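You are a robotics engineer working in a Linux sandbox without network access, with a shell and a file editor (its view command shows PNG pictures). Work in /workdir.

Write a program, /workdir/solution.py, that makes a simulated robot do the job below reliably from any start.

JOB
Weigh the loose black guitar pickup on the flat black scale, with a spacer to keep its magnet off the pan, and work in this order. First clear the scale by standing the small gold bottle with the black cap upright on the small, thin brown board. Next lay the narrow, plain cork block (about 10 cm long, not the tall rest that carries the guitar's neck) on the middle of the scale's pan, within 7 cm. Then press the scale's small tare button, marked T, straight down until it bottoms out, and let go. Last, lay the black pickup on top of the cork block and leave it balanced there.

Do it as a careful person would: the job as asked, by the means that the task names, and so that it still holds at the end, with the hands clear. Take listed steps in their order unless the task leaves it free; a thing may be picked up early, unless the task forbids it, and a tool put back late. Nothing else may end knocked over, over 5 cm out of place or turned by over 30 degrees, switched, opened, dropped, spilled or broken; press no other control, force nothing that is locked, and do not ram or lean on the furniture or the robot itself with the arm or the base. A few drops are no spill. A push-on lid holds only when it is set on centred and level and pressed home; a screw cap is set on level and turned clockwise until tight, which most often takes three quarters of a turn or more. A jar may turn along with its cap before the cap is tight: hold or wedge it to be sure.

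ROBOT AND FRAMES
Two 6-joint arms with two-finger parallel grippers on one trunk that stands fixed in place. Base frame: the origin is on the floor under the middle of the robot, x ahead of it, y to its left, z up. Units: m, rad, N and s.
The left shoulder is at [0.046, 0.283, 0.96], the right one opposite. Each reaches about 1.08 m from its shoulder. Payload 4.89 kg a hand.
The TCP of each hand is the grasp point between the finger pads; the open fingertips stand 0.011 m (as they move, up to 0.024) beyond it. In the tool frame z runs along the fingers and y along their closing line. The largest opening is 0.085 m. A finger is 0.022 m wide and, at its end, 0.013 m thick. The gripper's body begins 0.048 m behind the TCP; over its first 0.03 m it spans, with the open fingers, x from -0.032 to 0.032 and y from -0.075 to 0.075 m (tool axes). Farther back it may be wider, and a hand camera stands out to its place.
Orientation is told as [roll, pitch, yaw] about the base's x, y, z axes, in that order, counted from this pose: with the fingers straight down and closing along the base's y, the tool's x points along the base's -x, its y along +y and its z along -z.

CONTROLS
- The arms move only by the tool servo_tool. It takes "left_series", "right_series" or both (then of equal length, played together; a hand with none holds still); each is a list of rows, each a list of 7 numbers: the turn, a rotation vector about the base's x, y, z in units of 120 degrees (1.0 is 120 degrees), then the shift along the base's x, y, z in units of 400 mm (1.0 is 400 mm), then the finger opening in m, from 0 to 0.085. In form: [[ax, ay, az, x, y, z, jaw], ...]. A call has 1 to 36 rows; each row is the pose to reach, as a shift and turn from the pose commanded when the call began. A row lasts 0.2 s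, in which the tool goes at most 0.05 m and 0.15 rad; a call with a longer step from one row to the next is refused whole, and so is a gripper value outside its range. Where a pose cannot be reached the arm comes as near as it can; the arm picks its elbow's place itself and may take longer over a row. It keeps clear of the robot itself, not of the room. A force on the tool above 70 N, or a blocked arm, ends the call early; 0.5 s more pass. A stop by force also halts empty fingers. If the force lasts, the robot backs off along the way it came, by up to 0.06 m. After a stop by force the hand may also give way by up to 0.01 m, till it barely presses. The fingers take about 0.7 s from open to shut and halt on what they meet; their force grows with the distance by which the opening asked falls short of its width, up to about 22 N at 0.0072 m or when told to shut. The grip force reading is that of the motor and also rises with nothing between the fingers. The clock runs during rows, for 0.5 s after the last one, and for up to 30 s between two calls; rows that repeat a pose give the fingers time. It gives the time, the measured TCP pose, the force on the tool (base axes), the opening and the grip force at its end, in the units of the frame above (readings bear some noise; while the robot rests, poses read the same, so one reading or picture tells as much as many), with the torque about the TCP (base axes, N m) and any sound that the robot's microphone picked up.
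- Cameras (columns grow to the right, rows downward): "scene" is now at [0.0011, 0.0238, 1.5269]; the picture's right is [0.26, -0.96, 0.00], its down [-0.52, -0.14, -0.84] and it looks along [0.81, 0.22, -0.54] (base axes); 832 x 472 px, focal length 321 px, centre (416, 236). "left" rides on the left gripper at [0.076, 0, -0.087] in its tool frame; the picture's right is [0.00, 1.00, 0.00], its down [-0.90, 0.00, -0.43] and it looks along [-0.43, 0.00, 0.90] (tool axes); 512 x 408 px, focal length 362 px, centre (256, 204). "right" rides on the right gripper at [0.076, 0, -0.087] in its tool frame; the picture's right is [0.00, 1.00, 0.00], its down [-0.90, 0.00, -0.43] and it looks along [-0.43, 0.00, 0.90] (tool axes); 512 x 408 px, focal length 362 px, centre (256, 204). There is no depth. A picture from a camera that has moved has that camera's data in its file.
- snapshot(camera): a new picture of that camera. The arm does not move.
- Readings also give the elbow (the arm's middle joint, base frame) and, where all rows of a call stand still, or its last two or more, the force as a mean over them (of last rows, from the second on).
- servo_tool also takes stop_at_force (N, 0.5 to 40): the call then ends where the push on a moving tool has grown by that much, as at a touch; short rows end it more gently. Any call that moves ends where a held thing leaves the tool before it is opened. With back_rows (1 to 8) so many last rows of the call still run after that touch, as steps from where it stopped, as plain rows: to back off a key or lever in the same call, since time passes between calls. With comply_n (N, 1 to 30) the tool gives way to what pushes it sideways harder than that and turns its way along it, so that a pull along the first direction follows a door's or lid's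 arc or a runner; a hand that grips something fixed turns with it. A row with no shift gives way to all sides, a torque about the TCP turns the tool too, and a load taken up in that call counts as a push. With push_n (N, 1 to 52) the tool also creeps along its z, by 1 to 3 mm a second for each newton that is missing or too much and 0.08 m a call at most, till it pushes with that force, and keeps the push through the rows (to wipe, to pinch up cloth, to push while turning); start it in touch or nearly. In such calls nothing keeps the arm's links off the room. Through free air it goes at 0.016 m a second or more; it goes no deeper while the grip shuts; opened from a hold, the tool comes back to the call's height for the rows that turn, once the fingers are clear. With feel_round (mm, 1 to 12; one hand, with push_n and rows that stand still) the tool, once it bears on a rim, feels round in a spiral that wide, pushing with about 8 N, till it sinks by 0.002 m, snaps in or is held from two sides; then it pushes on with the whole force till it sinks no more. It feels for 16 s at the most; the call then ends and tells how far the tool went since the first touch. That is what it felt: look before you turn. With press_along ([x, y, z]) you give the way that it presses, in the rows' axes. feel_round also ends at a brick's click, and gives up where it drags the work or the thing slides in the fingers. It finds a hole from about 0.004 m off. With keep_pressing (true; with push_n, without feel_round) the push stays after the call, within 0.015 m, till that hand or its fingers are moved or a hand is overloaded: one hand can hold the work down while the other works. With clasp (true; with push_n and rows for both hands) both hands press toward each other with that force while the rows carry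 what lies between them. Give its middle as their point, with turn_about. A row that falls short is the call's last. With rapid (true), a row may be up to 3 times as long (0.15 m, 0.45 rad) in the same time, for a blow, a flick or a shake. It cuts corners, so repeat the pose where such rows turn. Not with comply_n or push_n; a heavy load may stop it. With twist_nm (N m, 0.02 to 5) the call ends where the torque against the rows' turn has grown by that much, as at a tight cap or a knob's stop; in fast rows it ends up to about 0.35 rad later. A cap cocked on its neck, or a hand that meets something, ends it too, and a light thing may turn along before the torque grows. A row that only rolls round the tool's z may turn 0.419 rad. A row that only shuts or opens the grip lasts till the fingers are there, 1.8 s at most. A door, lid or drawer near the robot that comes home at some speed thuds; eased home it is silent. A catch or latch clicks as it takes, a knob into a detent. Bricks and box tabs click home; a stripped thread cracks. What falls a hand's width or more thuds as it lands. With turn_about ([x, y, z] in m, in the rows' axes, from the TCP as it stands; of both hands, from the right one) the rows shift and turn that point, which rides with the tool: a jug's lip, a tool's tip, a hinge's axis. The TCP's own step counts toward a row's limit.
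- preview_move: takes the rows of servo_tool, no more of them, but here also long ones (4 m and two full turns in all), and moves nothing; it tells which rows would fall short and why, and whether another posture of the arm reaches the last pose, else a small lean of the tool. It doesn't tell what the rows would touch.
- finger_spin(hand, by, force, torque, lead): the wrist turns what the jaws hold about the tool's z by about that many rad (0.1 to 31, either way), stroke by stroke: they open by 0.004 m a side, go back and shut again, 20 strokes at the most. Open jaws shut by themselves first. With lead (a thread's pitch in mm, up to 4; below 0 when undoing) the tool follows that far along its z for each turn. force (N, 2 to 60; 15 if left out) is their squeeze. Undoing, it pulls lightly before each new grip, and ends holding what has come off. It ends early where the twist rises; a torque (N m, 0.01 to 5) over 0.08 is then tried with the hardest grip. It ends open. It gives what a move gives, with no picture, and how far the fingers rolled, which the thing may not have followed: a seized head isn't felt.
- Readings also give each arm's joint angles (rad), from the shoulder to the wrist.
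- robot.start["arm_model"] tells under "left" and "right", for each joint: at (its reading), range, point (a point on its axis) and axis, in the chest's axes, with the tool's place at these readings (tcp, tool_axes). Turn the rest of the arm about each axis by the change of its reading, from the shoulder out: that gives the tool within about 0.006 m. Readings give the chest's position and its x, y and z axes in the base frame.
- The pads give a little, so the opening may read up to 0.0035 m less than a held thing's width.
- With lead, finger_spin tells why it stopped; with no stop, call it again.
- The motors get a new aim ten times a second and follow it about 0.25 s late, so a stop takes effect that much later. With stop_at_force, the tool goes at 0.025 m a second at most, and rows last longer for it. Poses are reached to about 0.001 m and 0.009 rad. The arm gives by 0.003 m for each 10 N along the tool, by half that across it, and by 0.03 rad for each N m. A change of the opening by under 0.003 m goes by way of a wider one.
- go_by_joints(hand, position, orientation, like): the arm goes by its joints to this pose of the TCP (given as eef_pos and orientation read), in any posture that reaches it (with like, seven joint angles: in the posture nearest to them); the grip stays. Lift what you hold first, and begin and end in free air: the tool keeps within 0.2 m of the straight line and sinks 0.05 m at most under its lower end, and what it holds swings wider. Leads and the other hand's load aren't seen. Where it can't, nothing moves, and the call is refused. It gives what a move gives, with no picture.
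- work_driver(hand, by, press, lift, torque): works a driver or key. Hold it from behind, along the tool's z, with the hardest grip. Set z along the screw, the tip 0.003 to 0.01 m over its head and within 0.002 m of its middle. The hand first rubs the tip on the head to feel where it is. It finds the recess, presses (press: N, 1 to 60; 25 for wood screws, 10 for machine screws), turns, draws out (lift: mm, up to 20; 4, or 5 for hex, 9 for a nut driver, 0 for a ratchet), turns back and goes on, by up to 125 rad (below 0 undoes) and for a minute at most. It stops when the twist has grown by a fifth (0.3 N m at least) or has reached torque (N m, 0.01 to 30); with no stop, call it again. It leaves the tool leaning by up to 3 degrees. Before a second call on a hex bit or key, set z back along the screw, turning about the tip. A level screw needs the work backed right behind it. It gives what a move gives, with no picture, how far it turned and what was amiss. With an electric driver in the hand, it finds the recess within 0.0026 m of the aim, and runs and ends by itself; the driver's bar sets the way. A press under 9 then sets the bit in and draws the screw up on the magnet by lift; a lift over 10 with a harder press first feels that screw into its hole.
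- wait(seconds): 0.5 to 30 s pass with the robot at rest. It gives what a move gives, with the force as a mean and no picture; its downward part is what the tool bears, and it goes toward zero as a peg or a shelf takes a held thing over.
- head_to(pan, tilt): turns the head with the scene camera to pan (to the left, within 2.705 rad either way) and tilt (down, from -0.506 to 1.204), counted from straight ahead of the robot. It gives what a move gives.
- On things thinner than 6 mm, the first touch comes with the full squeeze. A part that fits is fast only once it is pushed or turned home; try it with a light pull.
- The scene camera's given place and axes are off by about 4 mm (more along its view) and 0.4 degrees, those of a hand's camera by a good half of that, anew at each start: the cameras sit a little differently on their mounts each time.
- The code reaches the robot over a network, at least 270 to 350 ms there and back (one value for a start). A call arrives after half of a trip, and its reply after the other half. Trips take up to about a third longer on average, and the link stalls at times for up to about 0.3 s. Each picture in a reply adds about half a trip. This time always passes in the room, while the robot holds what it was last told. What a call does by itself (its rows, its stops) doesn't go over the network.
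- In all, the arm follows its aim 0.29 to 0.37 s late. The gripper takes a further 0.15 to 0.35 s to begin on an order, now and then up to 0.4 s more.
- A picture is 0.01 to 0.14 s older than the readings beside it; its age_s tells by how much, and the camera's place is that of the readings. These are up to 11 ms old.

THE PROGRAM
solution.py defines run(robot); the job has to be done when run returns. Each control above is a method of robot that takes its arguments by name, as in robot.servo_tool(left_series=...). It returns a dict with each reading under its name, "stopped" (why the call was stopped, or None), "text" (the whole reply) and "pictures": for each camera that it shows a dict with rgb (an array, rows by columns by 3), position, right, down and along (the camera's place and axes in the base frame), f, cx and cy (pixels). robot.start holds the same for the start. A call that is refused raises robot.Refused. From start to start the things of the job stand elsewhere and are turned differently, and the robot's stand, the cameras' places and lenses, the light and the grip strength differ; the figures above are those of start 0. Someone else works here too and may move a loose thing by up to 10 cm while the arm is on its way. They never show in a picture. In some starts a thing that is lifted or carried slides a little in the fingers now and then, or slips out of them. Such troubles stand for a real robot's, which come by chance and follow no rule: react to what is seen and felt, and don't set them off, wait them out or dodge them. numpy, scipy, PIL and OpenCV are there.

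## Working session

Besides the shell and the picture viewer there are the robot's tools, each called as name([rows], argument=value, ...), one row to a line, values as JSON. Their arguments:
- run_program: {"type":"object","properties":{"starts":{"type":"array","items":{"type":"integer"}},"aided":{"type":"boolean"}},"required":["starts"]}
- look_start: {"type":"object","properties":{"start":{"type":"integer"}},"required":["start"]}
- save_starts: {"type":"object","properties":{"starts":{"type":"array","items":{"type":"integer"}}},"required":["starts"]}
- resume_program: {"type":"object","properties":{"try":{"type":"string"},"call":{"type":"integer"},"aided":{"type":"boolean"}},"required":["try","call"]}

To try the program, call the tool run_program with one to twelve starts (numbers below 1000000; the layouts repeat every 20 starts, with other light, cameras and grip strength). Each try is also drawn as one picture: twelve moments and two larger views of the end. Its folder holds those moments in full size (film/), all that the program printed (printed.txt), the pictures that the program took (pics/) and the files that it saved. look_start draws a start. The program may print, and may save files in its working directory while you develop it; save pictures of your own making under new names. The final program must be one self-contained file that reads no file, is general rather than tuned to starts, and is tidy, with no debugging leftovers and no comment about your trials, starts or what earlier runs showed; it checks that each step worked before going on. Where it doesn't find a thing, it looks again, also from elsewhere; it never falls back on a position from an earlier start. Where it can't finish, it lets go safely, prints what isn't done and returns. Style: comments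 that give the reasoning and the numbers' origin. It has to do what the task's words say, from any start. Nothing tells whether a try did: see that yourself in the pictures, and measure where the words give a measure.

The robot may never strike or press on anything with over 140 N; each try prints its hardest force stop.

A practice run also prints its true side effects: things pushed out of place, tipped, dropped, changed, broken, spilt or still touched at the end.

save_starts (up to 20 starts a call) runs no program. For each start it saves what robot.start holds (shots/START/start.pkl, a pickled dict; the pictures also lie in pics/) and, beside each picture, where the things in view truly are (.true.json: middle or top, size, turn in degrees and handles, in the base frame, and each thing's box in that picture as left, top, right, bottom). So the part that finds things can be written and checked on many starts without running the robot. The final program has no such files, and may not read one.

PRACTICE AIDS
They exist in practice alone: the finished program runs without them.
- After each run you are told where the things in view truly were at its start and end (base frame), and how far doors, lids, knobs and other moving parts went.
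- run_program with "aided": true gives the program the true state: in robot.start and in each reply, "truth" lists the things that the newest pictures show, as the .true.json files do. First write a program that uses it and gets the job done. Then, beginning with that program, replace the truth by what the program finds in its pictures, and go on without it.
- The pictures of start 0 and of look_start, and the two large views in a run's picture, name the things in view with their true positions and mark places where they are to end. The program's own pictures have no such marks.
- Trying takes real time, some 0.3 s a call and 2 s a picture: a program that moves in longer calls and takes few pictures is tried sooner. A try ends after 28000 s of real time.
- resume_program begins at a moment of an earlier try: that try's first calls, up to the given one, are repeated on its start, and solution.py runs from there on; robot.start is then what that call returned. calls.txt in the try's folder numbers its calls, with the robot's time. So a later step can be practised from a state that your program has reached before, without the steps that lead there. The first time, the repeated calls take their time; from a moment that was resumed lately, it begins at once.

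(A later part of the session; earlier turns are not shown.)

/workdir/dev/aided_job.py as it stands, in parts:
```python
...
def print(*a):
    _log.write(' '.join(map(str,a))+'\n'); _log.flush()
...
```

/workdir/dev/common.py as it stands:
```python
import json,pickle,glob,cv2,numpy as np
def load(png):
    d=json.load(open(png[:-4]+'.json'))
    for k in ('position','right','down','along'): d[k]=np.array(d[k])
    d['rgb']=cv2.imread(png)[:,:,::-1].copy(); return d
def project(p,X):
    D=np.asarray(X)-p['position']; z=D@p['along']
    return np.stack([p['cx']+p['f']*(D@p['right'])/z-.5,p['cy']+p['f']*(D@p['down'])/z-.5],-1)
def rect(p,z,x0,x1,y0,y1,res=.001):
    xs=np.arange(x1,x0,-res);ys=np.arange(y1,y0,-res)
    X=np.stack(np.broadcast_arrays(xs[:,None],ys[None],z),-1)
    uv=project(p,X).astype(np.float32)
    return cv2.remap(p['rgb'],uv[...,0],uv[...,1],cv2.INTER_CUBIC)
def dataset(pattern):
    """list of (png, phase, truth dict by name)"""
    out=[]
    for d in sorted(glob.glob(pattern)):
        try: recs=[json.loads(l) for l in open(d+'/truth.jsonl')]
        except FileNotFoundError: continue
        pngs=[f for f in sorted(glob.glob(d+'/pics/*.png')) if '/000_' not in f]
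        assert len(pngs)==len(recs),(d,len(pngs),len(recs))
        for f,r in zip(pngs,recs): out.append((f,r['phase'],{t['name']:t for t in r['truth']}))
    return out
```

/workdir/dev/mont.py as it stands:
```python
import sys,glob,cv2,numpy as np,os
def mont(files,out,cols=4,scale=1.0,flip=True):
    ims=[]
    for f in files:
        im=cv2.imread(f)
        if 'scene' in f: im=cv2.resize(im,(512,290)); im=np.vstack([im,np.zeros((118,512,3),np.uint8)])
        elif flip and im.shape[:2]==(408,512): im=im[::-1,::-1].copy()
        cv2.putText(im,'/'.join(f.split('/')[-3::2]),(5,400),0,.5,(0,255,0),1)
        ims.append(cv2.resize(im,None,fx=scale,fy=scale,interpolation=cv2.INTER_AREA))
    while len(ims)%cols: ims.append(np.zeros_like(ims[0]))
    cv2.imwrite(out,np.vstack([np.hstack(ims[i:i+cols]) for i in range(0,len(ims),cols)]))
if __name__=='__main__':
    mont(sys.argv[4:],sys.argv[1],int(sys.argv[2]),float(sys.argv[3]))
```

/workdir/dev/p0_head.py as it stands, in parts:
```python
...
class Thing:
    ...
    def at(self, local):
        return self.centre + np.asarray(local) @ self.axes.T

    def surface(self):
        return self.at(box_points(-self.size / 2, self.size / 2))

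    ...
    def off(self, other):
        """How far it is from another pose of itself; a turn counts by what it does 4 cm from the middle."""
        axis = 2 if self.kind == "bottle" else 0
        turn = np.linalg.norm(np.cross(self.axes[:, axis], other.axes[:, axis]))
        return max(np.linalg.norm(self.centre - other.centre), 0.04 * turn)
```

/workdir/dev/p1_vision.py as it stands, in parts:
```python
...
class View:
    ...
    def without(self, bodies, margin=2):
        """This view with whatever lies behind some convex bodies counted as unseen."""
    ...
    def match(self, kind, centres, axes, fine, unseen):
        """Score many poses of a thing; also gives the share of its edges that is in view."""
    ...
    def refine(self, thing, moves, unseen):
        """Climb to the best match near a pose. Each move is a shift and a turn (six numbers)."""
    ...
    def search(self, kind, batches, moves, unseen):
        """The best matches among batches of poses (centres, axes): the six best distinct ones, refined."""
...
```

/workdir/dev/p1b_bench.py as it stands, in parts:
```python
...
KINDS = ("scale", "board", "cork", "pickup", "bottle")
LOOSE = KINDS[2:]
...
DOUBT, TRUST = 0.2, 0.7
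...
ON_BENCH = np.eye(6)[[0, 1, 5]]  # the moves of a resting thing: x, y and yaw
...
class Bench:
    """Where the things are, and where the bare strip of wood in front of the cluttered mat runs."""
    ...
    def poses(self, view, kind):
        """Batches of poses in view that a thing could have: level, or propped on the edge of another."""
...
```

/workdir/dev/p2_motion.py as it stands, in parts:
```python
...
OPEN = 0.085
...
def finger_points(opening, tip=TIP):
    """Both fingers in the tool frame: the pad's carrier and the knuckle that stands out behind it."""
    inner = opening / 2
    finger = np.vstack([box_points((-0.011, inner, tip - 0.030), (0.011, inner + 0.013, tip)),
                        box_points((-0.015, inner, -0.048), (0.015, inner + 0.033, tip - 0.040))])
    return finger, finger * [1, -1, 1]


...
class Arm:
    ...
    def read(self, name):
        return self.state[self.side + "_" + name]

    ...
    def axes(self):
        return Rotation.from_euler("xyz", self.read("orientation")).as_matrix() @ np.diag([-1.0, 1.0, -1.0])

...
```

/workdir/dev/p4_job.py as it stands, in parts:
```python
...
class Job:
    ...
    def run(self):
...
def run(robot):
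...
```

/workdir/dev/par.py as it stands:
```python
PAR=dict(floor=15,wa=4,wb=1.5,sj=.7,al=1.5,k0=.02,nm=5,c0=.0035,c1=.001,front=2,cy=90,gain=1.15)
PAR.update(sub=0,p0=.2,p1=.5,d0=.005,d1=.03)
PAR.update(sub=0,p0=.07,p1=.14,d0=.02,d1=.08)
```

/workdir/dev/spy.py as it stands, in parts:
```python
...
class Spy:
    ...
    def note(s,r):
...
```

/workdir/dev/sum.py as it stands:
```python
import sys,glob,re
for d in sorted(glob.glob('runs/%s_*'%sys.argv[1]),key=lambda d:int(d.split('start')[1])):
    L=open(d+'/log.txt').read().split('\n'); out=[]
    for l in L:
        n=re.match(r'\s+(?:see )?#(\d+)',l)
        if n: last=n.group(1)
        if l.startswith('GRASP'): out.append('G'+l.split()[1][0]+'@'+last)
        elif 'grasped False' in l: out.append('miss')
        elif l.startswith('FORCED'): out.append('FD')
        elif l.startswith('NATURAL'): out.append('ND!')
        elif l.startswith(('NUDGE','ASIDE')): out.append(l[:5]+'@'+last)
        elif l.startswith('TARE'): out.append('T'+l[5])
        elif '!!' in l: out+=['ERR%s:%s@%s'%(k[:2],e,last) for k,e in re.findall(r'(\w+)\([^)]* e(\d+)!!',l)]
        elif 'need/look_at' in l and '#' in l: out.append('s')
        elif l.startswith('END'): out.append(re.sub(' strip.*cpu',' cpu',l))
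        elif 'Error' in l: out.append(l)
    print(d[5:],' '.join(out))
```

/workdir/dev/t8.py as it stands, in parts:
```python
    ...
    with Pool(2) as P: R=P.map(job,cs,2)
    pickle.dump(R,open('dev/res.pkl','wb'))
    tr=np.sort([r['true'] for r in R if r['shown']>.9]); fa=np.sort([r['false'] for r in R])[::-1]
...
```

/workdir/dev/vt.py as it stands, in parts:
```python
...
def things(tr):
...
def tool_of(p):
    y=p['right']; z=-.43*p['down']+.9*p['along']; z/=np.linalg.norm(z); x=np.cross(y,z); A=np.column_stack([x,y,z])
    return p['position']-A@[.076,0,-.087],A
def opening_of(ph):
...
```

```bash
cd /workdir; python3 dev/sum.py 007; grep -h " tare [lr]" runs/007_start2[0-4]/log.txt | cut -c1-190; echo; sed -n '/GRASP bottle/,/GRASP cork/p' runs/007_start27/log.txt | cut -c1-200
```

```text
007_start20 Gb@10 FD Gb@22 Gc@37 FD Gc@49 TT Gp@74 FD ERRpi:13@84 Gp@86 END [] cpu 50
007_start21 Gb@10 FD Gb@22 Gc@37 FD Gc@49 TT Gp@73 END [] cpu 29
007_start22 Gb@10 FD Gb@22 Gc@37 FD Gc@50 TT Gp@74 FD s s NUDGE@92 Gp@101 END [] cpu 39
007_start24 Gb@10 FD Gb@22 Gc@37 FD Gc@49 TT Gp@74 FD s Gp@88 END [] cpu 32
007_start25 Gb@10 FD Gb@22 Gc@37 FD Gc@51 TT Gp@75 END [] cpu 25
007_start27 Gb@10 FD Gb@22 ERRbo:45@24 Gc@43 TT Gp@68 FD Gp@80 END [] cpu 44
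007_start28 Gb@10 Gc@25 FD Gc@37 TT Gp@62 FD Gp@74 END [] cpu 24
007_start31 Gb@10 FD Gb@22 Gc@37 FD ERRco:9@49 Gc@51 TT Gp@75 FD Gp@87 ND! Gp@97 END [] cpu 51
007_start32 Gb@10 FD Gb@22 Gc@37 TT Gp@61 FD ERRpi:12@72 ERRpi:11@74 Gp@74 ERRpi:11@76 END [] cpu 30
007_start33 Gb@10 FD Gb@22 s s Gc@41 TT Gp@66 FD Gp@78 END [] cpu 41
007_start34 Gb@10 FD Gb@22 Gc@37 TT Gp@62 FD Gp@74 END [] cpu 42
007_start35 Gb@10 Gc@25 TT Gp@50 FD Gp@62 ND! Gp@72 END [] cpu 23
  #67 tare l 162.1 14 [ 0.674 -0.053  0.903] [ 0. -0.  0.] w 0.0 [-0.5  0.3  7.1] F2/2 stopped in row 14 (left hand): the force on the tool changed by as much as  ['heard: click']
  #68 tare l 164.3 6 [ 0.674 -0.053  0.902] [-0. -0.  0.] w 0.0 [-0.1  0.  -1.3] F26/26  
  #69 tare l 166.2 4 [ 0.675 -0.054  0.931] [ 0. -0.  0.] w 0.0 [  0.1  -0.8 -12.8] F0/0  
  #67 tare l 157.7 13 [ 0.673 -0.057  0.903] [ 0. -0.  1.] w 0.0001 [-1.4  0.1  7.3] F2/2 stopped in row 12 (left hand): the force on the tool changed by as much as  ['heard: click']
  #68 tare l 159.9 6 [ 0.673 -0.057  0.902] [-0. -1.  1.] w 0.0001 [ 0.  -0.1 -1.4] F26/25  
  #69 tare l 161.7 4 [ 0.675 -0.057  0.931] [-0.  0.  0.] w 0.0001 [  0.8   0.2 -12.6] F1/0  
  #68 tare r 148.2 13 [ 0.674 -0.155  0.903] [ 0. -0. -0.] w 0.0001 [0.  0.9 6.9] F1/1 stopped in row 12 (right hand): the force on the tool changed by as much as ['heard: click']
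  #69 tare r 150.3 6 [ 0.674 -0.155  0.902] [ 0.  0. -0.] w 0.0001 [-0.1 -0.2 -1.1] F26/25  
  #70 tare r 151.9 4 [ 0.673 -0.156  0.933] [ 0.  0. -0.] w 0.0001 [ -0.7   0.5 -11.2] F1/-1  
  #67 tare l 153.2 13 [ 0.674 -0.103  0.903] [-0.  0. -0.] w 0.0 [0.6 0.7 6.9] F2/2 stopped in row 12 (left hand): the force on the tool changed by as much as  ['heard: click']
  #68 tare l 155.4 6 [ 0.674 -0.103  0.902] [-0. -0. -0.] w 0.0 [-0.2  0.  -1.1] F26/26  
  #69 tare l 157.1 4 [ 0.673 -0.104  0.93 ] [ 0. -0. -0.] w 0.0 [ -0.8  -0.3 -13.7] F1/0  

GRASP bottle left [ 0.777 -0.049  0.911] [-15.   0.] 0.062 0.08 to [0.814 0.265 0.866]
  #11 transfer/grasp/travel l 30.2 4 [ 0.778 -0.049  0.988] [  0.   0. -15.] w 0.0623 [ 0.5  0.8 -1.6] F1/0  
    see #12 bottle(0.778 -0.049 0.914 y12 t0 s0.54 v1.0 e1)
  #13 bring/transfer/grasp l 35.2 9 [ 0.777 -0.049  0.911] [  0.   0. -15.] w 0.0623 [-0.6  0.1 -0.3] F1/-0  
  #14 transfer/grasp/fingers l 37.2 2 [ 0.777 -0.05   0.911] [ -0.   0. -15.] w 0.0309 [-0.7 -0.1 -0.3] F1/0  
  grasped True
FORCED DROP bottle 5
  #18 bring/transfer/set_down l 45.2 5 [0.789 0.056 1.062] [ -0.  -0. -13.] w 0.0001 [-2.  -0.1 -1.1] F1/0  
  #19 bring/look_at/travel l 46.8 3 [0.769 0.056 1.058] [0. 0. 0.] w 0.0852 [-1.3 -0.2 -2.1] F1/1  
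      truth bottle [0.85  0.096 0.875] -171.0 91
    see #20 cork(0.671 0.109 0.879 y119 t0 s0.60 v0.4 e2) board(0.813 0.263 0.863 y76 t0 s0.62 v0.7 e2) scale(0.759 -0.050 0.869 y0 t0 s0.64 v0.6 e1) bottle(0.849 0.096 0.876 y101 t90 s0.55 v1.0 e1) M
  #21 bring/look_at/travel l 50.9 3 [0.826 0.097 1.058] [-0.  0.  0.] w 0.0852 [-2.   0.6 -2.2] F1/-0  
    see #22 bottle(0.850 0.096 0.876 y98 t90 s0.61 v1.0 e1) board(0.814 0.264 0.863 y77 t0 s0.64 v0.7 e1) scale(0.759 -0.050 0.869 y0 t0 s0.64 v0.4 e1) MISSING []
GRASP bottle left [0.851 0.094 0.888] [-82.  45.] 0.062 1.49 to [0.814 0.264 0.866]
  #23 transfer/grasp/travel l 57.3 16 [0.848 0.096 0.928] [  0. -45. -82.] w 0.0625 [-2.2  1.7 -4.1] F1/0  
    see #24 bottle(0.856 0.051 0.876 y-87 t90 s0.40 v1.0 e45!!)
  #25 use/park/travel l 65.6 17 [0.501 0.499 1.146] [0. 0. 0.] w 0.0853 [ 0.6 -0.8 -4.1] F1/0  
  #26 transfer/grasp/travel r 70.5 20 [0.858 0.053 0.931] [ -0.  45. -87.] w 0.0625 [ 2.3 -0.5 -1. ] F1/-0  
    see #27 bottle(0.849 0.096 0.876 y98 t90 s0.64 v1.0 e1)
  #28 use/park/travel r 77.4 20 [ 0.5  -0.5   1.15] [ 0. -0. -0.] w 0.0851 [ 0.2 -0.1 -0.2] F1/-0  
  #29 transfer/grasp/travel l 81.7 17 [0.848 0.095 0.929] [  0. -40. -82.] w 0.0624 [-1.9  1.8 -3.3] F1/0  
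    see #30 bottle(0.850 0.096 0.876 y97 t90 s0.51 v1.0 e1)
  #31 bring/transfer/grasp l 85.1 6 [0.85  0.093 0.886] [  0. -40. -83.] w 0.0624 [-1.2  0.3 -2.8] F1/0  
  #32 transfer/grasp/fingers l 87.1 2 [0.85  0.093 0.886] [  0. -40. -83.] w 0.0321 [-1.2  0.3 -2.5] F1/0  
  grasped True
  #33 bring/transfer/carry l 91.9 19 [0.83  0.182 0.91 ] [  0.  50. -90.] w 0.0321 [-0.3  0.1 -3. ] F1/-1  
      truth bottle [0.83  0.193 0.914] 144.0 1
    see #34 board(0.814 0.263 0.863 y80 t0 s0.62 v0.6 e3)
  #35 bring/transfer/carry l 94.7 6 [0.813 0.255 0.918] [  0.  50. -90.] w 0.0321 [-0.9  1.  -3.4] F2/-2  
  #36 bring/transfer/set_down l 96.8 7 [0.812 0.255 0.899] [  0.  50. -90.] w 0.0321 [-0.7  0.1 13.8] F0/0 stopped in row 5 (left hand): the force on the tool changed by as much as w 
  #37 transfer/set_down/fingers l 98.5 2 [0.812 0.255 0.899] [  0.  50. -90.] w 0.0384 [0. 0. 0.] F1/1  
  #38 transfer/set_down/fingers l 100.2 2 [0.812 0.255 0.899] [ -1.  50. -90.] w 0.0563 [0. 0. 0.] F0/-0  
  #39 bring/transfer/set_down l 102.2 5 [0.812 0.255 0.969] [  0.  50. -90.] w 0.0563 [ 0.  -0.3 -0.2] F1/0  
  #40 bring/look_at/travel l 106.3 16 [0.79  0.266 1.06 ] [-0.  0.  0.] w 0.0852 [-0.9  0.8 -0.4] F1/1  
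      truth bottle [0.812 0.266 0.902] 144.0 0
    see #41 bottle(0.811 0.266 0.902 y89 t0 s0.41 v1.0 e1) board(0.814 0.265 0.863 y81 t0 s0.38 v0.8 e4) MISSING []
  #42 bring/look_at/travel l 110.8 7 [0.649 0.108 1.06 ] [ 0. -0.  0.] w 0.0852 [-0.5 -0.6 -0.3] F1/0  
    see #43 cork(0.670 0.111 0.879 y122 t0 s0.67 v1.0 e1) board(0.814 0.265 0.863 y81 t0 s0.38 v0.1 e4) scale(0.761 -0.051 0.869 y-2 t0 s0.52 v0.6 e2) MISSING []
GRASP cork left [0.67  0.111 0.887] [-58.   0.] 0.066 0.23 to [ 0.779 -0.052  0.878]
```

```bash
cd /workdir; cat > dev/at.py <<'E'
"""python3 dev/at.py run:call ...  -> montage of the pictures of these snapshot calls"""
import sys,glob; sys.path.insert(0,'dev')
from mont import mont
def pic(run,call):
    d='runs/%s_start%s'%tuple(run.split('_')); snaps=[int(l.split()[0]) for l in open(d+'/calls.txt') if 'snapshot' in l]
    pngs=[f for f in sorted(glob.glob(d+'/pics/*.png')) if '/000_' not in f]
    return pngs[min(range(len(snaps)),key=lambda i:abs(snaps[i]-int(call)))]
if __name__=='__main__':
    fs=[pic(*a.split(':')) for a in sys.argv[1:]]; print(fs); mont(fs,'dev/m1.png',4,.75)
E
F='cut -c1-230'; sed -n '/FORCED DROP pickup/,/grasped/p' runs/007_start20/log.txt | grep -v "^  #" | $F; echo; sed -n '/FORCED DROP pickup/,/grasped/p' runs/007_start22/log.txt | $F; echo; sed -n '/FORCED DROP pickup/,/grasped/p' runs/007_start24/log.txt | grep -v "^  #"| $F; echo; sed -n '/FORCED DROP pickup/,/grasped/p' runs/007_start32/log.txt | grep -v "^  #"| $F; echo; sed -n '/FORCED DROP bottle/,/GRASP cork/p' runs/007_start33/log.txt | grep -v "^  #"| $F
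```

```text
FORCED DROP pickup 12
      truth pickup [ 0.726 -0.111  0.881] 90.0 16
    see #84 cork(0.781 0.005 0.897 y90 t0 s0.74 v0.9 e5) scale(0.759 0.003 0.869 y0 t0 s0.62 v0.9 e3) pickup(0.729 -0.104 0.870 y85 t0 s0.54 v1.0 e13!!) MISSING []
    see #86 pickup(0.725 -0.106 0.882 y87 t12 s0.56 v1.0 e9) cork(0.782 0.004 0.897 y89 t0 s0.72 v0.8 e4) scale(0.759 0.001 0.869 y-1 t0 s0.67 v0.7 e2) MISSING []
GRASP pickup right [ 0.724 -0.114  0.901] [87. 20.] 0.07 0.5 to [0.782 0.004 0.916]
    see #88 pickup(0.724 -0.112 0.882 y89 t12 s0.81 v1.0 e8)
    see #91 pickup(0.728 -0.109 0.882 y89 t12 s0.47 v1.0 e8)
  grasped True

FORCED DROP pickup 1
  #84 bring/transfer/set_down r 178.9 5 [ 0.775 -0.105  1.1  ] [-0.  0. 92.] w 0.0 [-0.2 -0.2 -0.5] F1/-0  
  #85 bring/look_at/travel r 182.6 14 [ 0.754 -0.105  1.06 ] [ 0.  0. -0.] w 0.0852 [-0.1  0.  -0.2] F1/1  
      truth cork [ 0.781 -0.103  0.897] -91.0 0
      truth pickup [ 0.739 -0.118  0.888] -94.0 0
    see #86 cork(0.781 -0.103 0.897 y90 t0 s0.82 v1.0 e1) scale(0.761 -0.101 0.869 y0 t0 s0.82 v0.8 e1) MISSING ['pickup']
  #87 need/look_at/travel r 186.7 3 [ 0.732 -0.104  1.121] [ 0.  0. -0.] w 0.0852 [0.  0.8 0.7] F0/-0  
    see #88 cork(0.781 -0.104 0.897 y89 t0 s0.83 v1.0 e1) scale(0.760 -0.102 0.869 y-0 t0 s0.89 v1.0 e2) MISSING ['pickup']
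  #89 need/look_at/travel r 192.3 7 [ 0.759 -0.118  1.059] [-0.  0. 40.] w 0.0852 [ 0.5  0.7 -0.6] F0/-0  
    see #90 cork(0.781 -0.104 0.897 y89 t0 s0.77 v1.0 e1) scale(0.760 -0.102 0.869 y0 t0 s0.79 v0.9 e2) pickup(0.741 -0.120 0.888 y85 t0 s0.52 v1.0 e3) MISSING []
  #91 bring/look_at/travel r 197.6 7 [ 0.72 -0.12  1.06] [ 0. -0.  0.] w 0.0852 [-0.1  0.1 -0.2] F1/-0  
    see #92 pickup(0.739 -0.121 0.888 y88 t0 s0.40 v1.0 e3) cork(0.781 -0.104 0.897 y89 t0 s0.78 v0.7 e1) scale(0.760 -0.102 0.869 y-0 t0 s0.80 v0.9 e2) MISSING []
NUDGE pickup(0.739 -0.121 0.888 y88 t0 s0.40 v1.0 e3)
  #93 bring/nudge/travel r 202.8 5 [ 0.74  -0.12   0.961] [-0.  0. 13.] w 0.0852 [ 0.8  0.7 -0. ] F0/-0  
  #94 bring/nudge/fingers r 205.0 2 [ 0.74  -0.12   0.961] [-0.  0. 13.] w 0.0004 [0.8 0.8 0.2] F1/-0  
  #95 bring/nudge r 207.8 10 [ 0.739 -0.12   0.922] [ 0. -0. 13.] w 0.0004 [ 0.3  0.8 11.5] F2/2 stopped in row 9 (right hand): the force on the tool changed by as much as  
  #96 bring/nudge r 210.7 10 [ 0.705 -0.101  0.922] [ 0. -0. 13.] w 0.0004 [ 0.7 -0.9 -0.1] F4/4  
  #97 bring/nudge r 212.5 5 [ 0.704 -0.101  0.98 ] [ 0. -0. 13.] w 0.0004 [-0.7  0.  -2.6] F2/-0  
  #98 bring/look_at/travel r 214.2 4 [ 0.683 -0.1    1.058] [-0.  0.  0.] w 0.0852 [-0.2  0.9 -2.3] F1/1  
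      truth pickup [ 0.705 -0.099  0.888] -94.0 0
    see #99 cork(0.780 -0.104 0.897 y91 t0 s0.85 v1.0 e1) scale(0.760 -0.102 0.869 y-0 t0 s0.72 v1.0 e2) pickup(0.704 -0.099 0.888 y85 t0 s0.53 v1.0 e1) MISSING []
  #100 bring/look_at/travel r 218.2 2 [ 0.683 -0.098  1.058] [-0.  0. -0.] w 0.0852 [ 0.2  0.4 -2.4] F1/-0  
    see #101 pickup(0.705 -0.100 0.888 y85 t0 s0.52 v1.0 e0) cork(0.781 -0.104 0.897 y91 t0 s0.83 v1.0 e2) scale(0.760 -0.101 0.869 y0 t0 s0.73 v1.0 e1) MISSING []
GRASP pickup right [ 0.705 -0.1    0.905] [85.  0.] 0.07 0.55 to [ 0.781 -0.104  0.916]
  #102 transfer/grasp/travel r 225.2 15 [ 0.703 -0.099  0.934] [ 0. -0. 85.] w 0.0701 [-1.2  0.8 -3.8] F2/-0  
    see #103 pickup(0.704 -0.099 0.888 y86 t0 s0.64 v1.0 e1)
  #104 bring/transfer/grasp r 228.1 5 [ 0.703 -0.098  0.902] [ 0. -0. 86.] w 0.0701 [-0.8  0.7 -3. ] F1/-0  
  #105 transfer/grasp/fingers r 230.0 2 [ 0.703 -0.098  0.902] [ 0. -0. 86.] w 0.0407 [-0.8  0.7 -2.7] F1/-0  
  grasped True

FORCED DROP pickup 2
      truth pickup [ 0.69 -0.34  0.87] -146.0 0
    see #84 scale(0.760 -0.049 0.869 y0 t0 s0.78 v0.3 e1) MISSING ['pickup']
    see #86 cork(0.774 -0.047 0.897 y91 t0 s0.82 v0.3 e2) scale(0.760 -0.049 0.869 y0 t0 s0.78 v0.3 e1) pickup(0.692 -0.338 0.870 y34 t0 s0.66 v1.0 e3) MISSING []
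    see #88 pickup(0.692 -0.338 0.870 y34 t0 s0.70 v1.0 e3) scale(0.760 -0.049 0.869 y0 t0 s0.78 v0.3 e1) MISSING []
GRASP pickup right [ 0.692 -0.338  0.887] [34.  0.] 0.07 0.22 to [ 0.774 -0.047  0.916]
    see #90 pickup(0.689 -0.338 0.870 y34 t0 s0.84 v1.0 e2)
  grasped True

FORCED DROP pickup 8
      truth pickup [ 0.679 -0.111  0.88 ] 39.0 17
    see #72 cork(0.774 0.026 0.897 y91 t0 s0.65 v0.6 e3) scale(0.764 0.001 0.869 y0 t0 s0.59 v0.9 e4) pickup(0.685 -0.114 0.870 y36 t0 s0.66 v1.0 e12!!) MISSING []
    see #74 pickup(0.684 -0.112 0.870 y37 t0 s0.57 v1.0 e11!!) cork(0.774 0.025 0.897 y90 t0 s0.56 v0.5 e2) scale(0.764 0.001 0.869 y1 t0 s0.65 v0.7 e4) MISSING []
GRASP pickup right [ 0.668 -0.124  0.887] [37.  0.] 0.07 1.58 to [0.774 0.025 0.916]
    see #76 pickup(0.683 -0.109 0.870 y37 t0 s0.69 v1.0 e11!!)
  grasped True

FORCED DROP bottle 17
      truth bottle [0.749 0.265 0.896] -79.0 0
    see #20 board(0.733 0.390 0.863 y81 t0 s0.59 v1.0 e2) scale(0.761 -0.001 0.869 y0 t0 s0.81 v0.3 e2) bottle(0.750 0.265 0.896 y-1 t0 s0.42 v1.0 e1) MISSING ['cork']
    see #22 bottle(0.749 0.265 0.896 y2 t0 s0.45 v1.0 e0) board(0.733 0.390 0.863 y79 t0 s0.60 v1.0 e2) scale(0.761 -0.001 0.869 y0 t0 s0.81 v0.4 e2) MISSING ['cork']
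GRASP bottle left [0.749 0.265 0.893] [-0.  0.] 0.062 0.0 to [0.733 0.39  0.866]
    see #24 bottle(0.749 0.264 0.896 y2 t0 s0.51 v1.0 e1)
  grasped True
      truth bottle [0.662 0.362 0.915] -80.0 0
    see #28 board(0.733 0.390 0.863 y79 t0 s0.60 v0.0 e2)
      truth bottle [0.734 0.389 0.902] -80.0 0
    see #35 bottle(0.735 0.388 0.902 y2 t0 s0.44 v1.0 e2) board(0.732 0.389 0.863 y82 t0 s0.40 v0.8 e2) MISSING ['cork']
    see #37 scale(0.761 -0.001 0.869 y0 t0 s0.81 v1.0 e2) MISSING ['cork']
    see #39 scale(0.761 -0.001 0.869 y0 t0 s0.79 v1.0 e2) cork(0.847 0.158 0.879 y99 t0 s0.73 v1.0 e2) MISSING []
    see #41 cork(0.847 0.157 0.879 y98 t0 s0.71 v1.0 e2) scale(0.761 -0.001 0.869 y0 t0 s0.79 v0.4 e2) MISSING []
GRASP cork left [0.847 0.157 0.887] [-82.   0.] 0.066 1.09 to [ 0.779 -0.001  0.878]
```

```bash
cd /workdir; python3 dev/at.py 007_27:24 007_27:30 007_22:86 007_22:92 007_24:84 007_32:74 007_32:76 007_20:84 007_33:20 007_33:3 007_33:8 007_33:28; grep "see #[0-9] " runs/007_start33/log.txt | cut -c1-250; sed -n '/GRASP bottle left .0.749/,/set_down/p' runs/007_start33/log.txt | cut -c1-150
```

```text
['runs/007_start27/pics/032_left.png', 'runs/007_start27/pics/041_left.png', 'runs/007_start22/pics/109_right.png', 'runs/007_start22/pics/116_right.png', 'runs/007_start24/pics/107_right.png', 'runs/007_start32/pics/096_right.png', 'runs/007_start32/pics/099_right.png', 'runs/007_start20/pics/109_right.png', 'runs/007_start33/pics/027_left.png', 'runs/007_start33/pics/004_right.png', 'runs/007_start33/pics/011_left.png', 'runs/007_start33/pics/038_left.png']
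    see #3 scale(0.761 -0.002 0.869 y0 t0 s0.78 v1.0 e3) bottle(0.777 -0.002 0.914 y-16 t0 s0.57 v1.0 e2) MISSING ['board', 'cork', 'pickup']
    see #5 scale(0.761 -0.002 0.869 y0 t0 s0.78 v0.5 e3) pickup(0.675 -0.464 0.870 y20 t0 s0.72 v1.0 e2) MISSING ['board', 'cork']
    see #8 scale(0.761 -0.002 0.869 y0 t0 s0.78 v0.5 e3) board(0.733 0.389 0.863 y78 t0 s0.44 v1.0 e2) MISSING ['cork']
GRASP bottle left [0.749 0.265 0.893] [-0.  0.] 0.062 0.0 to [0.733 0.39  0.866]
  #23 transfer/grasp/travel l 55.2 4 [0.748 0.264 0.972] [ 0. -0. -0.] w 0.0622 [-1.  -0.5  0.4] F2/-1  
    see #24 bottle(0.749 0.264 0.896 y2 t0 s0.51 v1.0 e1)
  #25 bring/transfer/grasp l 60.2 10 [0.748 0.265 0.893] [0. 0. 0.] w 0.0622 [-1.6  0.8  0.3] F1/-0  
  #26 transfer/grasp/fingers l 62.2 2 [0.748 0.265 0.893] [0. 0. 0.] w 0.0314 [-1.7  0.8  0.4] F1/1  
  grasped True
  #27 bring/transfer/carry l 65.7 12 [0.661 0.362 0.912] [-0.  0. -1.] w 0.0314 [ 0.3  1.  -0.9] F1/-1  
      truth bottle [0.662 0.362 0.915] -80.0 0
    see #28 board(0.733 0.390 0.863 y79 t0 s0.60 v0.0 e2)
  #29 bring/transfer/carry l 68.5 6 [0.732 0.389 0.921] [-0.  0. -1.] w 0.0314 [ 1.1 -1.2 -0.4] F1/-1  
  #30 bring/transfer/set_down l 70.7 7 [0.733 0.389 0.9  ] [-0.  0. -1.] w 0.0314 [ 1.2 -0.1 14.1] F1/1 stopped in row 6 (left hand): the force on the
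```

View /workdir/dev/m1.png

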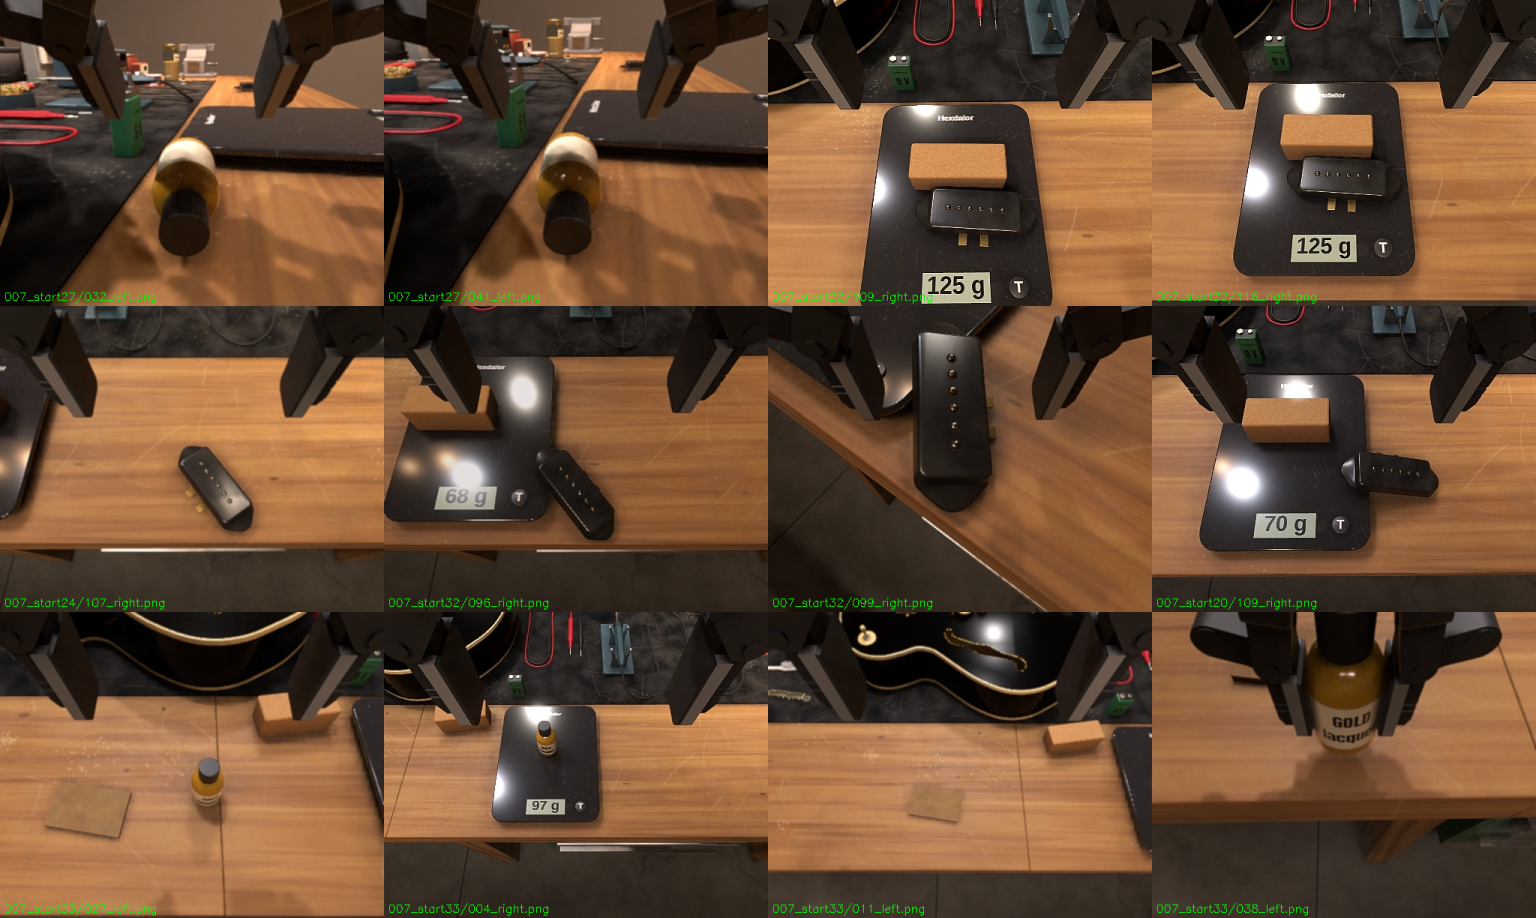

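```bash
cd /workdir; cat dev/t8.py; cat > dev/u1.py <<'E'
"""scores at the true pose for fully shown things in look_at pictures"""
from vt import *
import multiprocessing as mp
def recs(pattern):
    out=[]
    for d in sorted(glob.glob(pattern)):
        R=[json.loads(l) for l in open(d+'/truth.jsonl')]
        pngs=[f for f in sorted(glob.glob(d+'/pics/*.png')) if '/000_' not in f]
        assert len(pngs)==len(R),d
        for f,r in zip(pngs,R): out.append((f,r))
    return out
def vw(f,r):
    p=load(f); c,A=tool_of(p); w=r['width']
    return p,View(p).without([c+x@A.T for x in finger_points(w,0.024-0.013*(w/OPEN)**3)],5)
def one(a):
    f,r=a; T=things({t['name']:t for t in r['truth']}); p,v=vw(f,r); out=[]
    for k,t in T.items():
        if t.raw.get('tilt',0)>3 and k!='bottle': continue
        u=v.without(o.surface() for j,o in T.items() if j in LOOSE and KINDS.index(j)>KINDS.index(k))
        s=u.refine(t,ON_BENCH,DOUBT); s2=u.refine(t,ON_BENCH,TRUST)
        out.append(dict(f=f,kind=k,ph=r['phase'],true=s.score,trust=s2.score,shown=s2.shown,res=(k,s.centre,s.axes),e=[s2.off(t)],z=t.foot,d=np.linalg.norm(t.centre-p['position'])))
    return out
if __name__=='__main__':
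    A=[a for a in recs(sys.argv[1]) if not a[1]['held']][::int(sys.argv[2])]
    R=sum(mp.Pool(2).map(one,A),[]); pickle.dump(R,open('dev/res.pkl','wb'))
    for k in KINDS:
        for name,sel in (('far',lambda r:r['d']>.36),('mid',lambda r:r['d']<=.36 and 'look_at' in r['ph']),('pre',lambda r:'look_at' not in r['ph'])):
            X=[r for r in R if r['kind']==k and sel(r)]; Y=[r for r in X if r['shown']>.9]
            if Y: print(k,name,len(Y),'full',np.percentile([r['true'] for r in Y],[0,5,25,50]).round(2),'any/trust',np.percentile([r['trust'] for r in X],[0,2,10]).round(2),'err',(1000*np.percentile([r['e'][0] for r in X if r['shown']>.5],[50,95,100])).round(1))
E
time python3 dev/u1.py 'runs/00[567]_*' 1
```

```text
# pickup: true vs false scores in overview pictures, with all attitudes
from vt import *
from multiprocessing import Pool
cv2.setNumThreads(1)
D=dataset('runs/003_*')+dataset('runs/004_*')
KIND=sys.argv[1]
def job(a):
    f,ph,tr=a; T=things(tr); p,v=view_of(f,ph); b=Bench(); x=T['scale'].centre[0]; b.front,b.back=x-.132,x+.126; b.handled=set(KINDS) if 'dropped' in ph or 'after' in ph else set()
    for k in T:
        if k!=KIND: b.note(T[k])
    t=T[KIND]
    v=v.without(o.surface() for k,o in b.things.items() if k in LOOSE and KINDS.index(k)>KINDS.index(KIND))
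    res=sorted([replace(g,score=g.score*(.9 if g.tilt>.01 else 1)) for g in v.search(KIND,b.poses(v,KIND),ON_BENCH,DOUBT)],key=lambda g:-g.score)
    shown=v.match(KIND,t.centre[None],t.axes[None],True,DOUBT)[1][0]
    good=[g for g in res if apart(g.centre,t.centre)<.012]; bad=[g for g in res if apart(g.centre,t.centre)>.035]
    pk=lambda g:(g[0].kind,g[0].centre,g[0].axes) if g else None
    return dict(f=f,ph=ph,kind=KIND,true=good[0].score if good else 0,false=bad[0].score if bad else 0,res=pk(good or res) if shown>.9 else None,bad=pk(bad),e=(0,0),shown=shown)
if __name__=='__main__':
    k=KIND
    cs=[d for d in D if d[1]=='survey' or d[1] in (k+' dropped',k+' after',k+' hover','bottle dropped' if k=='board' else '')][::int(sys.argv[2])]
    with Pool(2) as P: R=P.map(job,cs,2)
    pickle.dump(R,open('dev/res.pkl','wb'))
    tr=np.sort([r['true'] for r in R if r['shown']>.9]); fa=np.sort([r['false'] for r in R])[::-1]
    print(k,len(tr),'true',np.round(tr[:10],2),'med %.2f'%np.median(tr),'| false',np.round(fa[:8],2),'med %.2f'%np.median(fa))
scale far 28 full [0.7  0.73 0.77 0.79] any/trust [0.49 0.49 0.49] err [3.  6.2 7.5]
scale mid 72 full [0.57 0.58 0.69 0.74] any/trust [0.5  0.53 0.56] err [2.4 5.1 6.7]
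board far 28 full [0.44 0.47 0.58 0.61] any/trust [0.44 0.49 0.49] err [2.5 5.9 6.9]
board mid 8 full [0.51 0.52 0.53 0.56] any/trust [0.38 0.39 0.45] err [1.9 4.7 6.6]
board pre 1 full [0.5 0.5 0.5 0.5] any/trust [0.49 0.49 0.49] err [1.5 3.3 3.6]
cork far 31 full [0.56 0.6  0.66 0.68] any/trust [0.48 0.49 0.49] err [2.6 5.5 6.8]
cork mid 144 full [0.45 0.61 0.68 0.79] any/trust [0.47 0.49 0.55] err [2.1 5.  6.1]
cork pre 36 full [0.45 0.49 0.59 0.66] any/trust [0.36 0.46 0.49] err [1.8 5.  9.8]
pickup far 39 full [0.48 0.56 0.64 0.68] any/trust [0.35 0.49 0.49] err [2.7 5.6 7.1]
pickup mid 99 full [0.4  0.46 0.53 0.65] any/trust [0.4  0.42 0.5 ] err [2.6 4.3 6.2]
pickup pre 41 full [0.65 0.7  0.79 0.81] any/trust [0.35 0.49 0.49] err [2.  3.6 5.1]
bottle far 31 full [0.36 0.38 0.41 0.45] any/trust [0.36 0.41 0.49] err [2.5 5.3 5.7]
bottle mid 110 full [0.33 0.4  0.45 0.48] any/trust [0.33 0.38 0.43] err [2.1 4.7 5.9]
bottle pre 40 full [0.38 0.5  0.56 0.64] any/trust [0.38 0.49 0.49] err [2.  4.2 5. ]
real	0m57.635s
user	1m38.202s
sys	0m14.097s
```

```bash
cd /workdir; cat > dev/u2.py <<'E'
from u1 import *
def dbg(f,kind,handled):
    r=dict(recs('/'.join(f.split('/')[:2])))[f]; T=things({t['name']:t for t in r['truth']}); p,v=vw(f,r)
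    L=open('/'.join(f.split('/')[:2])+'/log.txt').read().split('strip')[-1].split()
    b=Bench(); b.front,b.back=float(L[0]),float(L[1]); b.handled=set(KINDS) if handled else set()
    for k in T:
        if k!=kind: b.note(T[k])
    t=T[kind]; print(f,b.front,b.back,t.centre.round(3),round(np.degrees(t.yaw)),'true',v.refine(t,ON_BENCH,DOUBT).score,'coarse',v.match(kind,t.centre[None],t.axes[None],False,DOUBT))
    for g in v.search(kind,b.poses(v,kind),ON_BENCH,DOUBT): print('  ',g.centre.round(3),round(np.degrees(g.yaw)),round(np.degrees(g.tilt)),round(g.score,2),round(g.shown,2))
if __name__=='__main__':
  dbg('runs/007_start24/pics/107_right.png','pickup',1)
  dbg('runs/007_start33/pics/011_left.png','cork',0)
  dbg('runs/007_start22/pics/109_right.png','pickup',1)
  dbg('runs/007_start32/pics/096_right.png','pickup',1)
  dbg('runs/007_start27/pics/032_left.png','bottle',1)
E
cd /workdir; PYTHONPATH=dev python3 dev/u2.py; grep -h END runs/00[567]*/log.txt | awk '{printf "%.3f/%.3f ", $4,$5}'
```

```text
0.614/0.890 0.612/0.886 0.622/0.890 0.662/0.936 0.614/0.890 0.614/0.888 0.574/0.844 0.578/0.842 0.618/0.886 0.622/0.890 0.620/0.886 0.572/0.836 0.618/0.886 0.614/0.888 0.620/0.888 0.604/0.884 0.596/0.896 0.620/0.888 0.622/0.890 0.576/0.836 0.598/0.888 0.592/0.892 0.578/0.838 0.614/0.892 0.610/0.888 0.664/0.944 0.576/0.842 Traceback (most recent call last):
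  File "/workdir/dev/u2.py", line 1, in <module>
    from u1 import *
  File "/workdir/dev/u1.py", line 2, in <module>
    from vt import *
  File "/workdir/dev/vt.py", line 2, in <module>
    from common import *
  File "/workdir/dev/common.py", line 1, in <module>
    import json,pickle,glob,cv2,numpy as np
ModuleNotFoundError: No module named 'cv2'
```

```bash
cd /workdir; python3 dev/u2.py
```

```text
runs/007_start24/pics/107_right.png 0.6220000000000002 0.8900000000000005 [ 0.69 -0.34  0.87] -146 true 0.6747759 coarse (array([0.64143306], dtype=float32), array([1.], dtype=float32))
   [ 0.902 -0.315  0.88 ] 92 90 0.28 1.0
   [ 0.636 -0.298  0.88 ] 89 90 0.39 1.0
   [ 0.928 -0.285  0.88 ] 108 90 0.22 0.93
   [ 0.921 -0.28   0.88 ] 109 90 0.21 1.0
   [ 0.923 -0.253  0.88 ] 109 90 0.25 0.96
   [ 0.911 -0.278  0.88 ] 117 90 0.24 1.0
runs/007_start33/pics/011_left.png 0.6100000000000002 0.8880000000000005 [0.845 0.158 0.879] -82 true 0.40158626 coarse (array([0.40918228], dtype=float32), array([0.77106494], dtype=float32))
   [0.846 0.157 0.879] 98 0 0.4 0.77
   [0.839 0.158 0.879] 89 0 0.3 0.79
   [0.723 0.397 0.885] 72 0 0.2 1.0
   [0.908 0.28  0.879] 64 0 0.19 1.0
   [0.91  0.261 0.879] 67 0 0.18 1.0
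   [0.847 0.157 0.879] 100 0 0.4 0.77
runs/007_start22/pics/109_right.png 0.6200000000000002 0.8880000000000005 [ 0.739 -0.118  0.888] -94 true 0.40984625 coarse (array([0.6983164], dtype=float32), array([1.], dtype=float32))
   [ 0.74  -0.122  0.888] 84 0 0.42 1.0
   [ 0.927 -0.031  0.889] -171 88 0.23 1.0
   [ 0.944 -0.027  0.88 ] -171 90 0.28 1.0
   [ 0.674 -0.104  0.898] 91 90 0.26 1.0
   [ 0.913 -0.033  0.89 ] -162 87 0.32 1.0
   [ 0.946 -0.038  0.88 ] 7 90 0.27 1.0
runs/007_start32/pics/096_right.png 0.6140000000000002 0.8920000000000005 [ 0.679 -0.111  0.88 ] 39 true 0.5170861 coarse (array([0.6099274], dtype=float32), array([1.], dtype=float32))
   [ 0.681 -0.113  0.881] 38 12 0.55 1.0
   [ 0.685 -0.112  0.87 ] 36 0 0.56 1.0
   [ 0.637 -0.032  0.88 ] 89 90 0.42 1.0
   [ 0.637 -0.043  0.88 ] 91 90 0.39 1.0
   [ 0.637 -0.069  0.88 ] 91 90 0.42 1.0
   [ 0.637 -0.056  0.88 ] 91 90 0.41 1.0
runs/007_start27/pics/032_left.png 0.5980000000000002 0.8880000000000005 [0.85  0.096 0.875] 99 true 0.38193774 coarse (array([0.32620686], dtype=float32), array([1.], dtype=float32))
   [0.872 0.036 0.876] -59 90 0.37 1.0
   [0.856 0.051 0.876] -87 90 0.45 1.0
   [ 0.897 -0.039  0.885] -60 99 0.47 1.0
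   [ 0.889 -0.013  0.886] -65 100 0.44 1.0
   [0.857 0.047 0.876] -89 90 0.39 1.0
   [ 0.886 -0.002  0.887] -65 101 0.41 1.0
```

```bash
cd /workdir; ls runs/004_start17/pics/*.png | tail -14 | tr '\n' ' '; python3 - <<'E'
import sys; sys.path.insert(0,'dev')
from common import *
for f,ph,tr in dataset('runs/004_start1[78]'):
    t=tr.get('black spare pickup')
    if t and t['tilt']>8: print(f,ph,t['centre'],t['yaw'],t['tilt'])
E
grep -h -B1 "NATURAL" runs/00[67]*/log.txt | cut -c1-170; grep -h -B6 "NATURAL" runs/007*/log.txt | grep -A1 "grasp/fingers" | cut -c1-120
```

```text
runs/004_start17/pics/120_right.png runs/004_start17/pics/123_right.png runs/004_start17/pics/126_right.png runs/004_start17/pics/128_right.png runs/004_start17/pics/130_right.png runs/004_start17/pics/136_right.png runs/004_start17/pics/138_right.png runs/004_start17/pics/140_right.png runs/004_start17/pics/146_right.png runs/004_start17/pics/148_right.png runs/004_start17/pics/151_right.png runs/004_start17/pics/156_right.png runs/004_start17/pics/158_right.png runs/004_start17/pics/161_right.png runs/004_start17/pics/120_right.png pickup over [0.726, -0.129, 0.885] 178.0 98
runs/004_start17/pics/123_right.png pickup dropped [0.726, -0.129, 0.885] 178.0 98
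runs/004_start17/pics/126_right.png pickup hover [0.726, -0.129, 0.885] 178.0 98
runs/004_start17/pics/128_right.png pickup pre [0.726, -0.129, 0.885] 178.0 98
runs/004_start17/pics/130_right.png pickup at [0.726, -0.129, 0.885] 178.0 98
runs/004_start17/pics/136_right.png pickup hover [0.725, -0.138, 0.885] 178.0 98
runs/004_start17/pics/138_right.png pickup pre [0.725, -0.138, 0.885] 178.0 98
runs/004_start17/pics/140_right.png pickup at [0.725, -0.138, 0.885] 178.0 98
runs/004_start17/pics/146_right.png pickup hover [0.725, -0.147, 0.885] 178.0 98
runs/004_start17/pics/148_right.png pickup pre [0.725, -0.147, 0.885] 178.0 98
runs/004_start17/pics/151_right.png pickup at [0.725, -0.147, 0.885] 178.0 98
runs/004_start17/pics/156_right.png pickup hover [0.725, -0.156, 0.885] 178.0 98
runs/004_start17/pics/158_right.png pickup pre [0.725, -0.156, 0.885] 178.0 98
runs/004_start17/pics/161_right.png pickup at [0.725, -0.156, 0.885] 178.0 98
runs/004_start18/pics/149_right.png pickup over [0.706, -0.178, 0.878] 178.0 26
runs/004_start18/pics/152_right.png pickup dropped [0.706, -0.178, 0.878] 178.0 26
  #66 bring/transfer/carry r 144.4 29 [ 0.662 -0.376  0.906] [-1. -0. 75.] w 0.0 [  -9.2 -308.9  -48.9] F0 stopped in row 8 (right hand): the held thing left the tool; th
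NATURAL DROP pickup
--
  #60 bring/transfer/carry r 134.2 18 [ 0.681 -0.19   0.929] [ -0.  -0. -59.] w 0.0 [  14.6 -101.8  -32.8] F0 stopped in row 10 (right hand): the held thing left the tool
NATURAL DROP pickup
--
  #92 bring/transfer/carry r 225.8 15 [ 0.658 -0.206  0.921] [-0. -0. 89.] w 0.0001 [-20.1 -98.7 -41.5] F0/-0 stopped in row 9 (right hand): the held thing left the tool;
NATURAL DROP pickup
--
  #67 bring/transfer/carry r 150.9 13 [ 0.636 -0.171  0.93 ] [ 0.  0. 87.] w 0.0001 [-34.4 -84.6 -32.5] F0/-0 stopped in row 7 (right hand): the held thing left the tool;
NATURAL DROP pickup
  #91 transfer/grasp/fingers r 223.2 2 [ 0.679 -0.282  0.888] [-0.  0. 87.] w 0.041 [ 1.6 -0.3  0.7] F0/-0  
  grasped True
--
  #66 transfer/grasp/fingers r 148.6 2 [ 0.654 -0.218  0.888] [-0. -0. 83.] w 0.0406 [ 0.7 -0.3  1. ] F0/-0  
  grasped True
```

```bash
cd /workdir; python3 dev/mont.py dev/m1.png 3 1 runs/004_start17/pics/{123,126,128,146}_right.png runs/004_start18/pics/{149,152}_right.png
```

```text
(no output)
```

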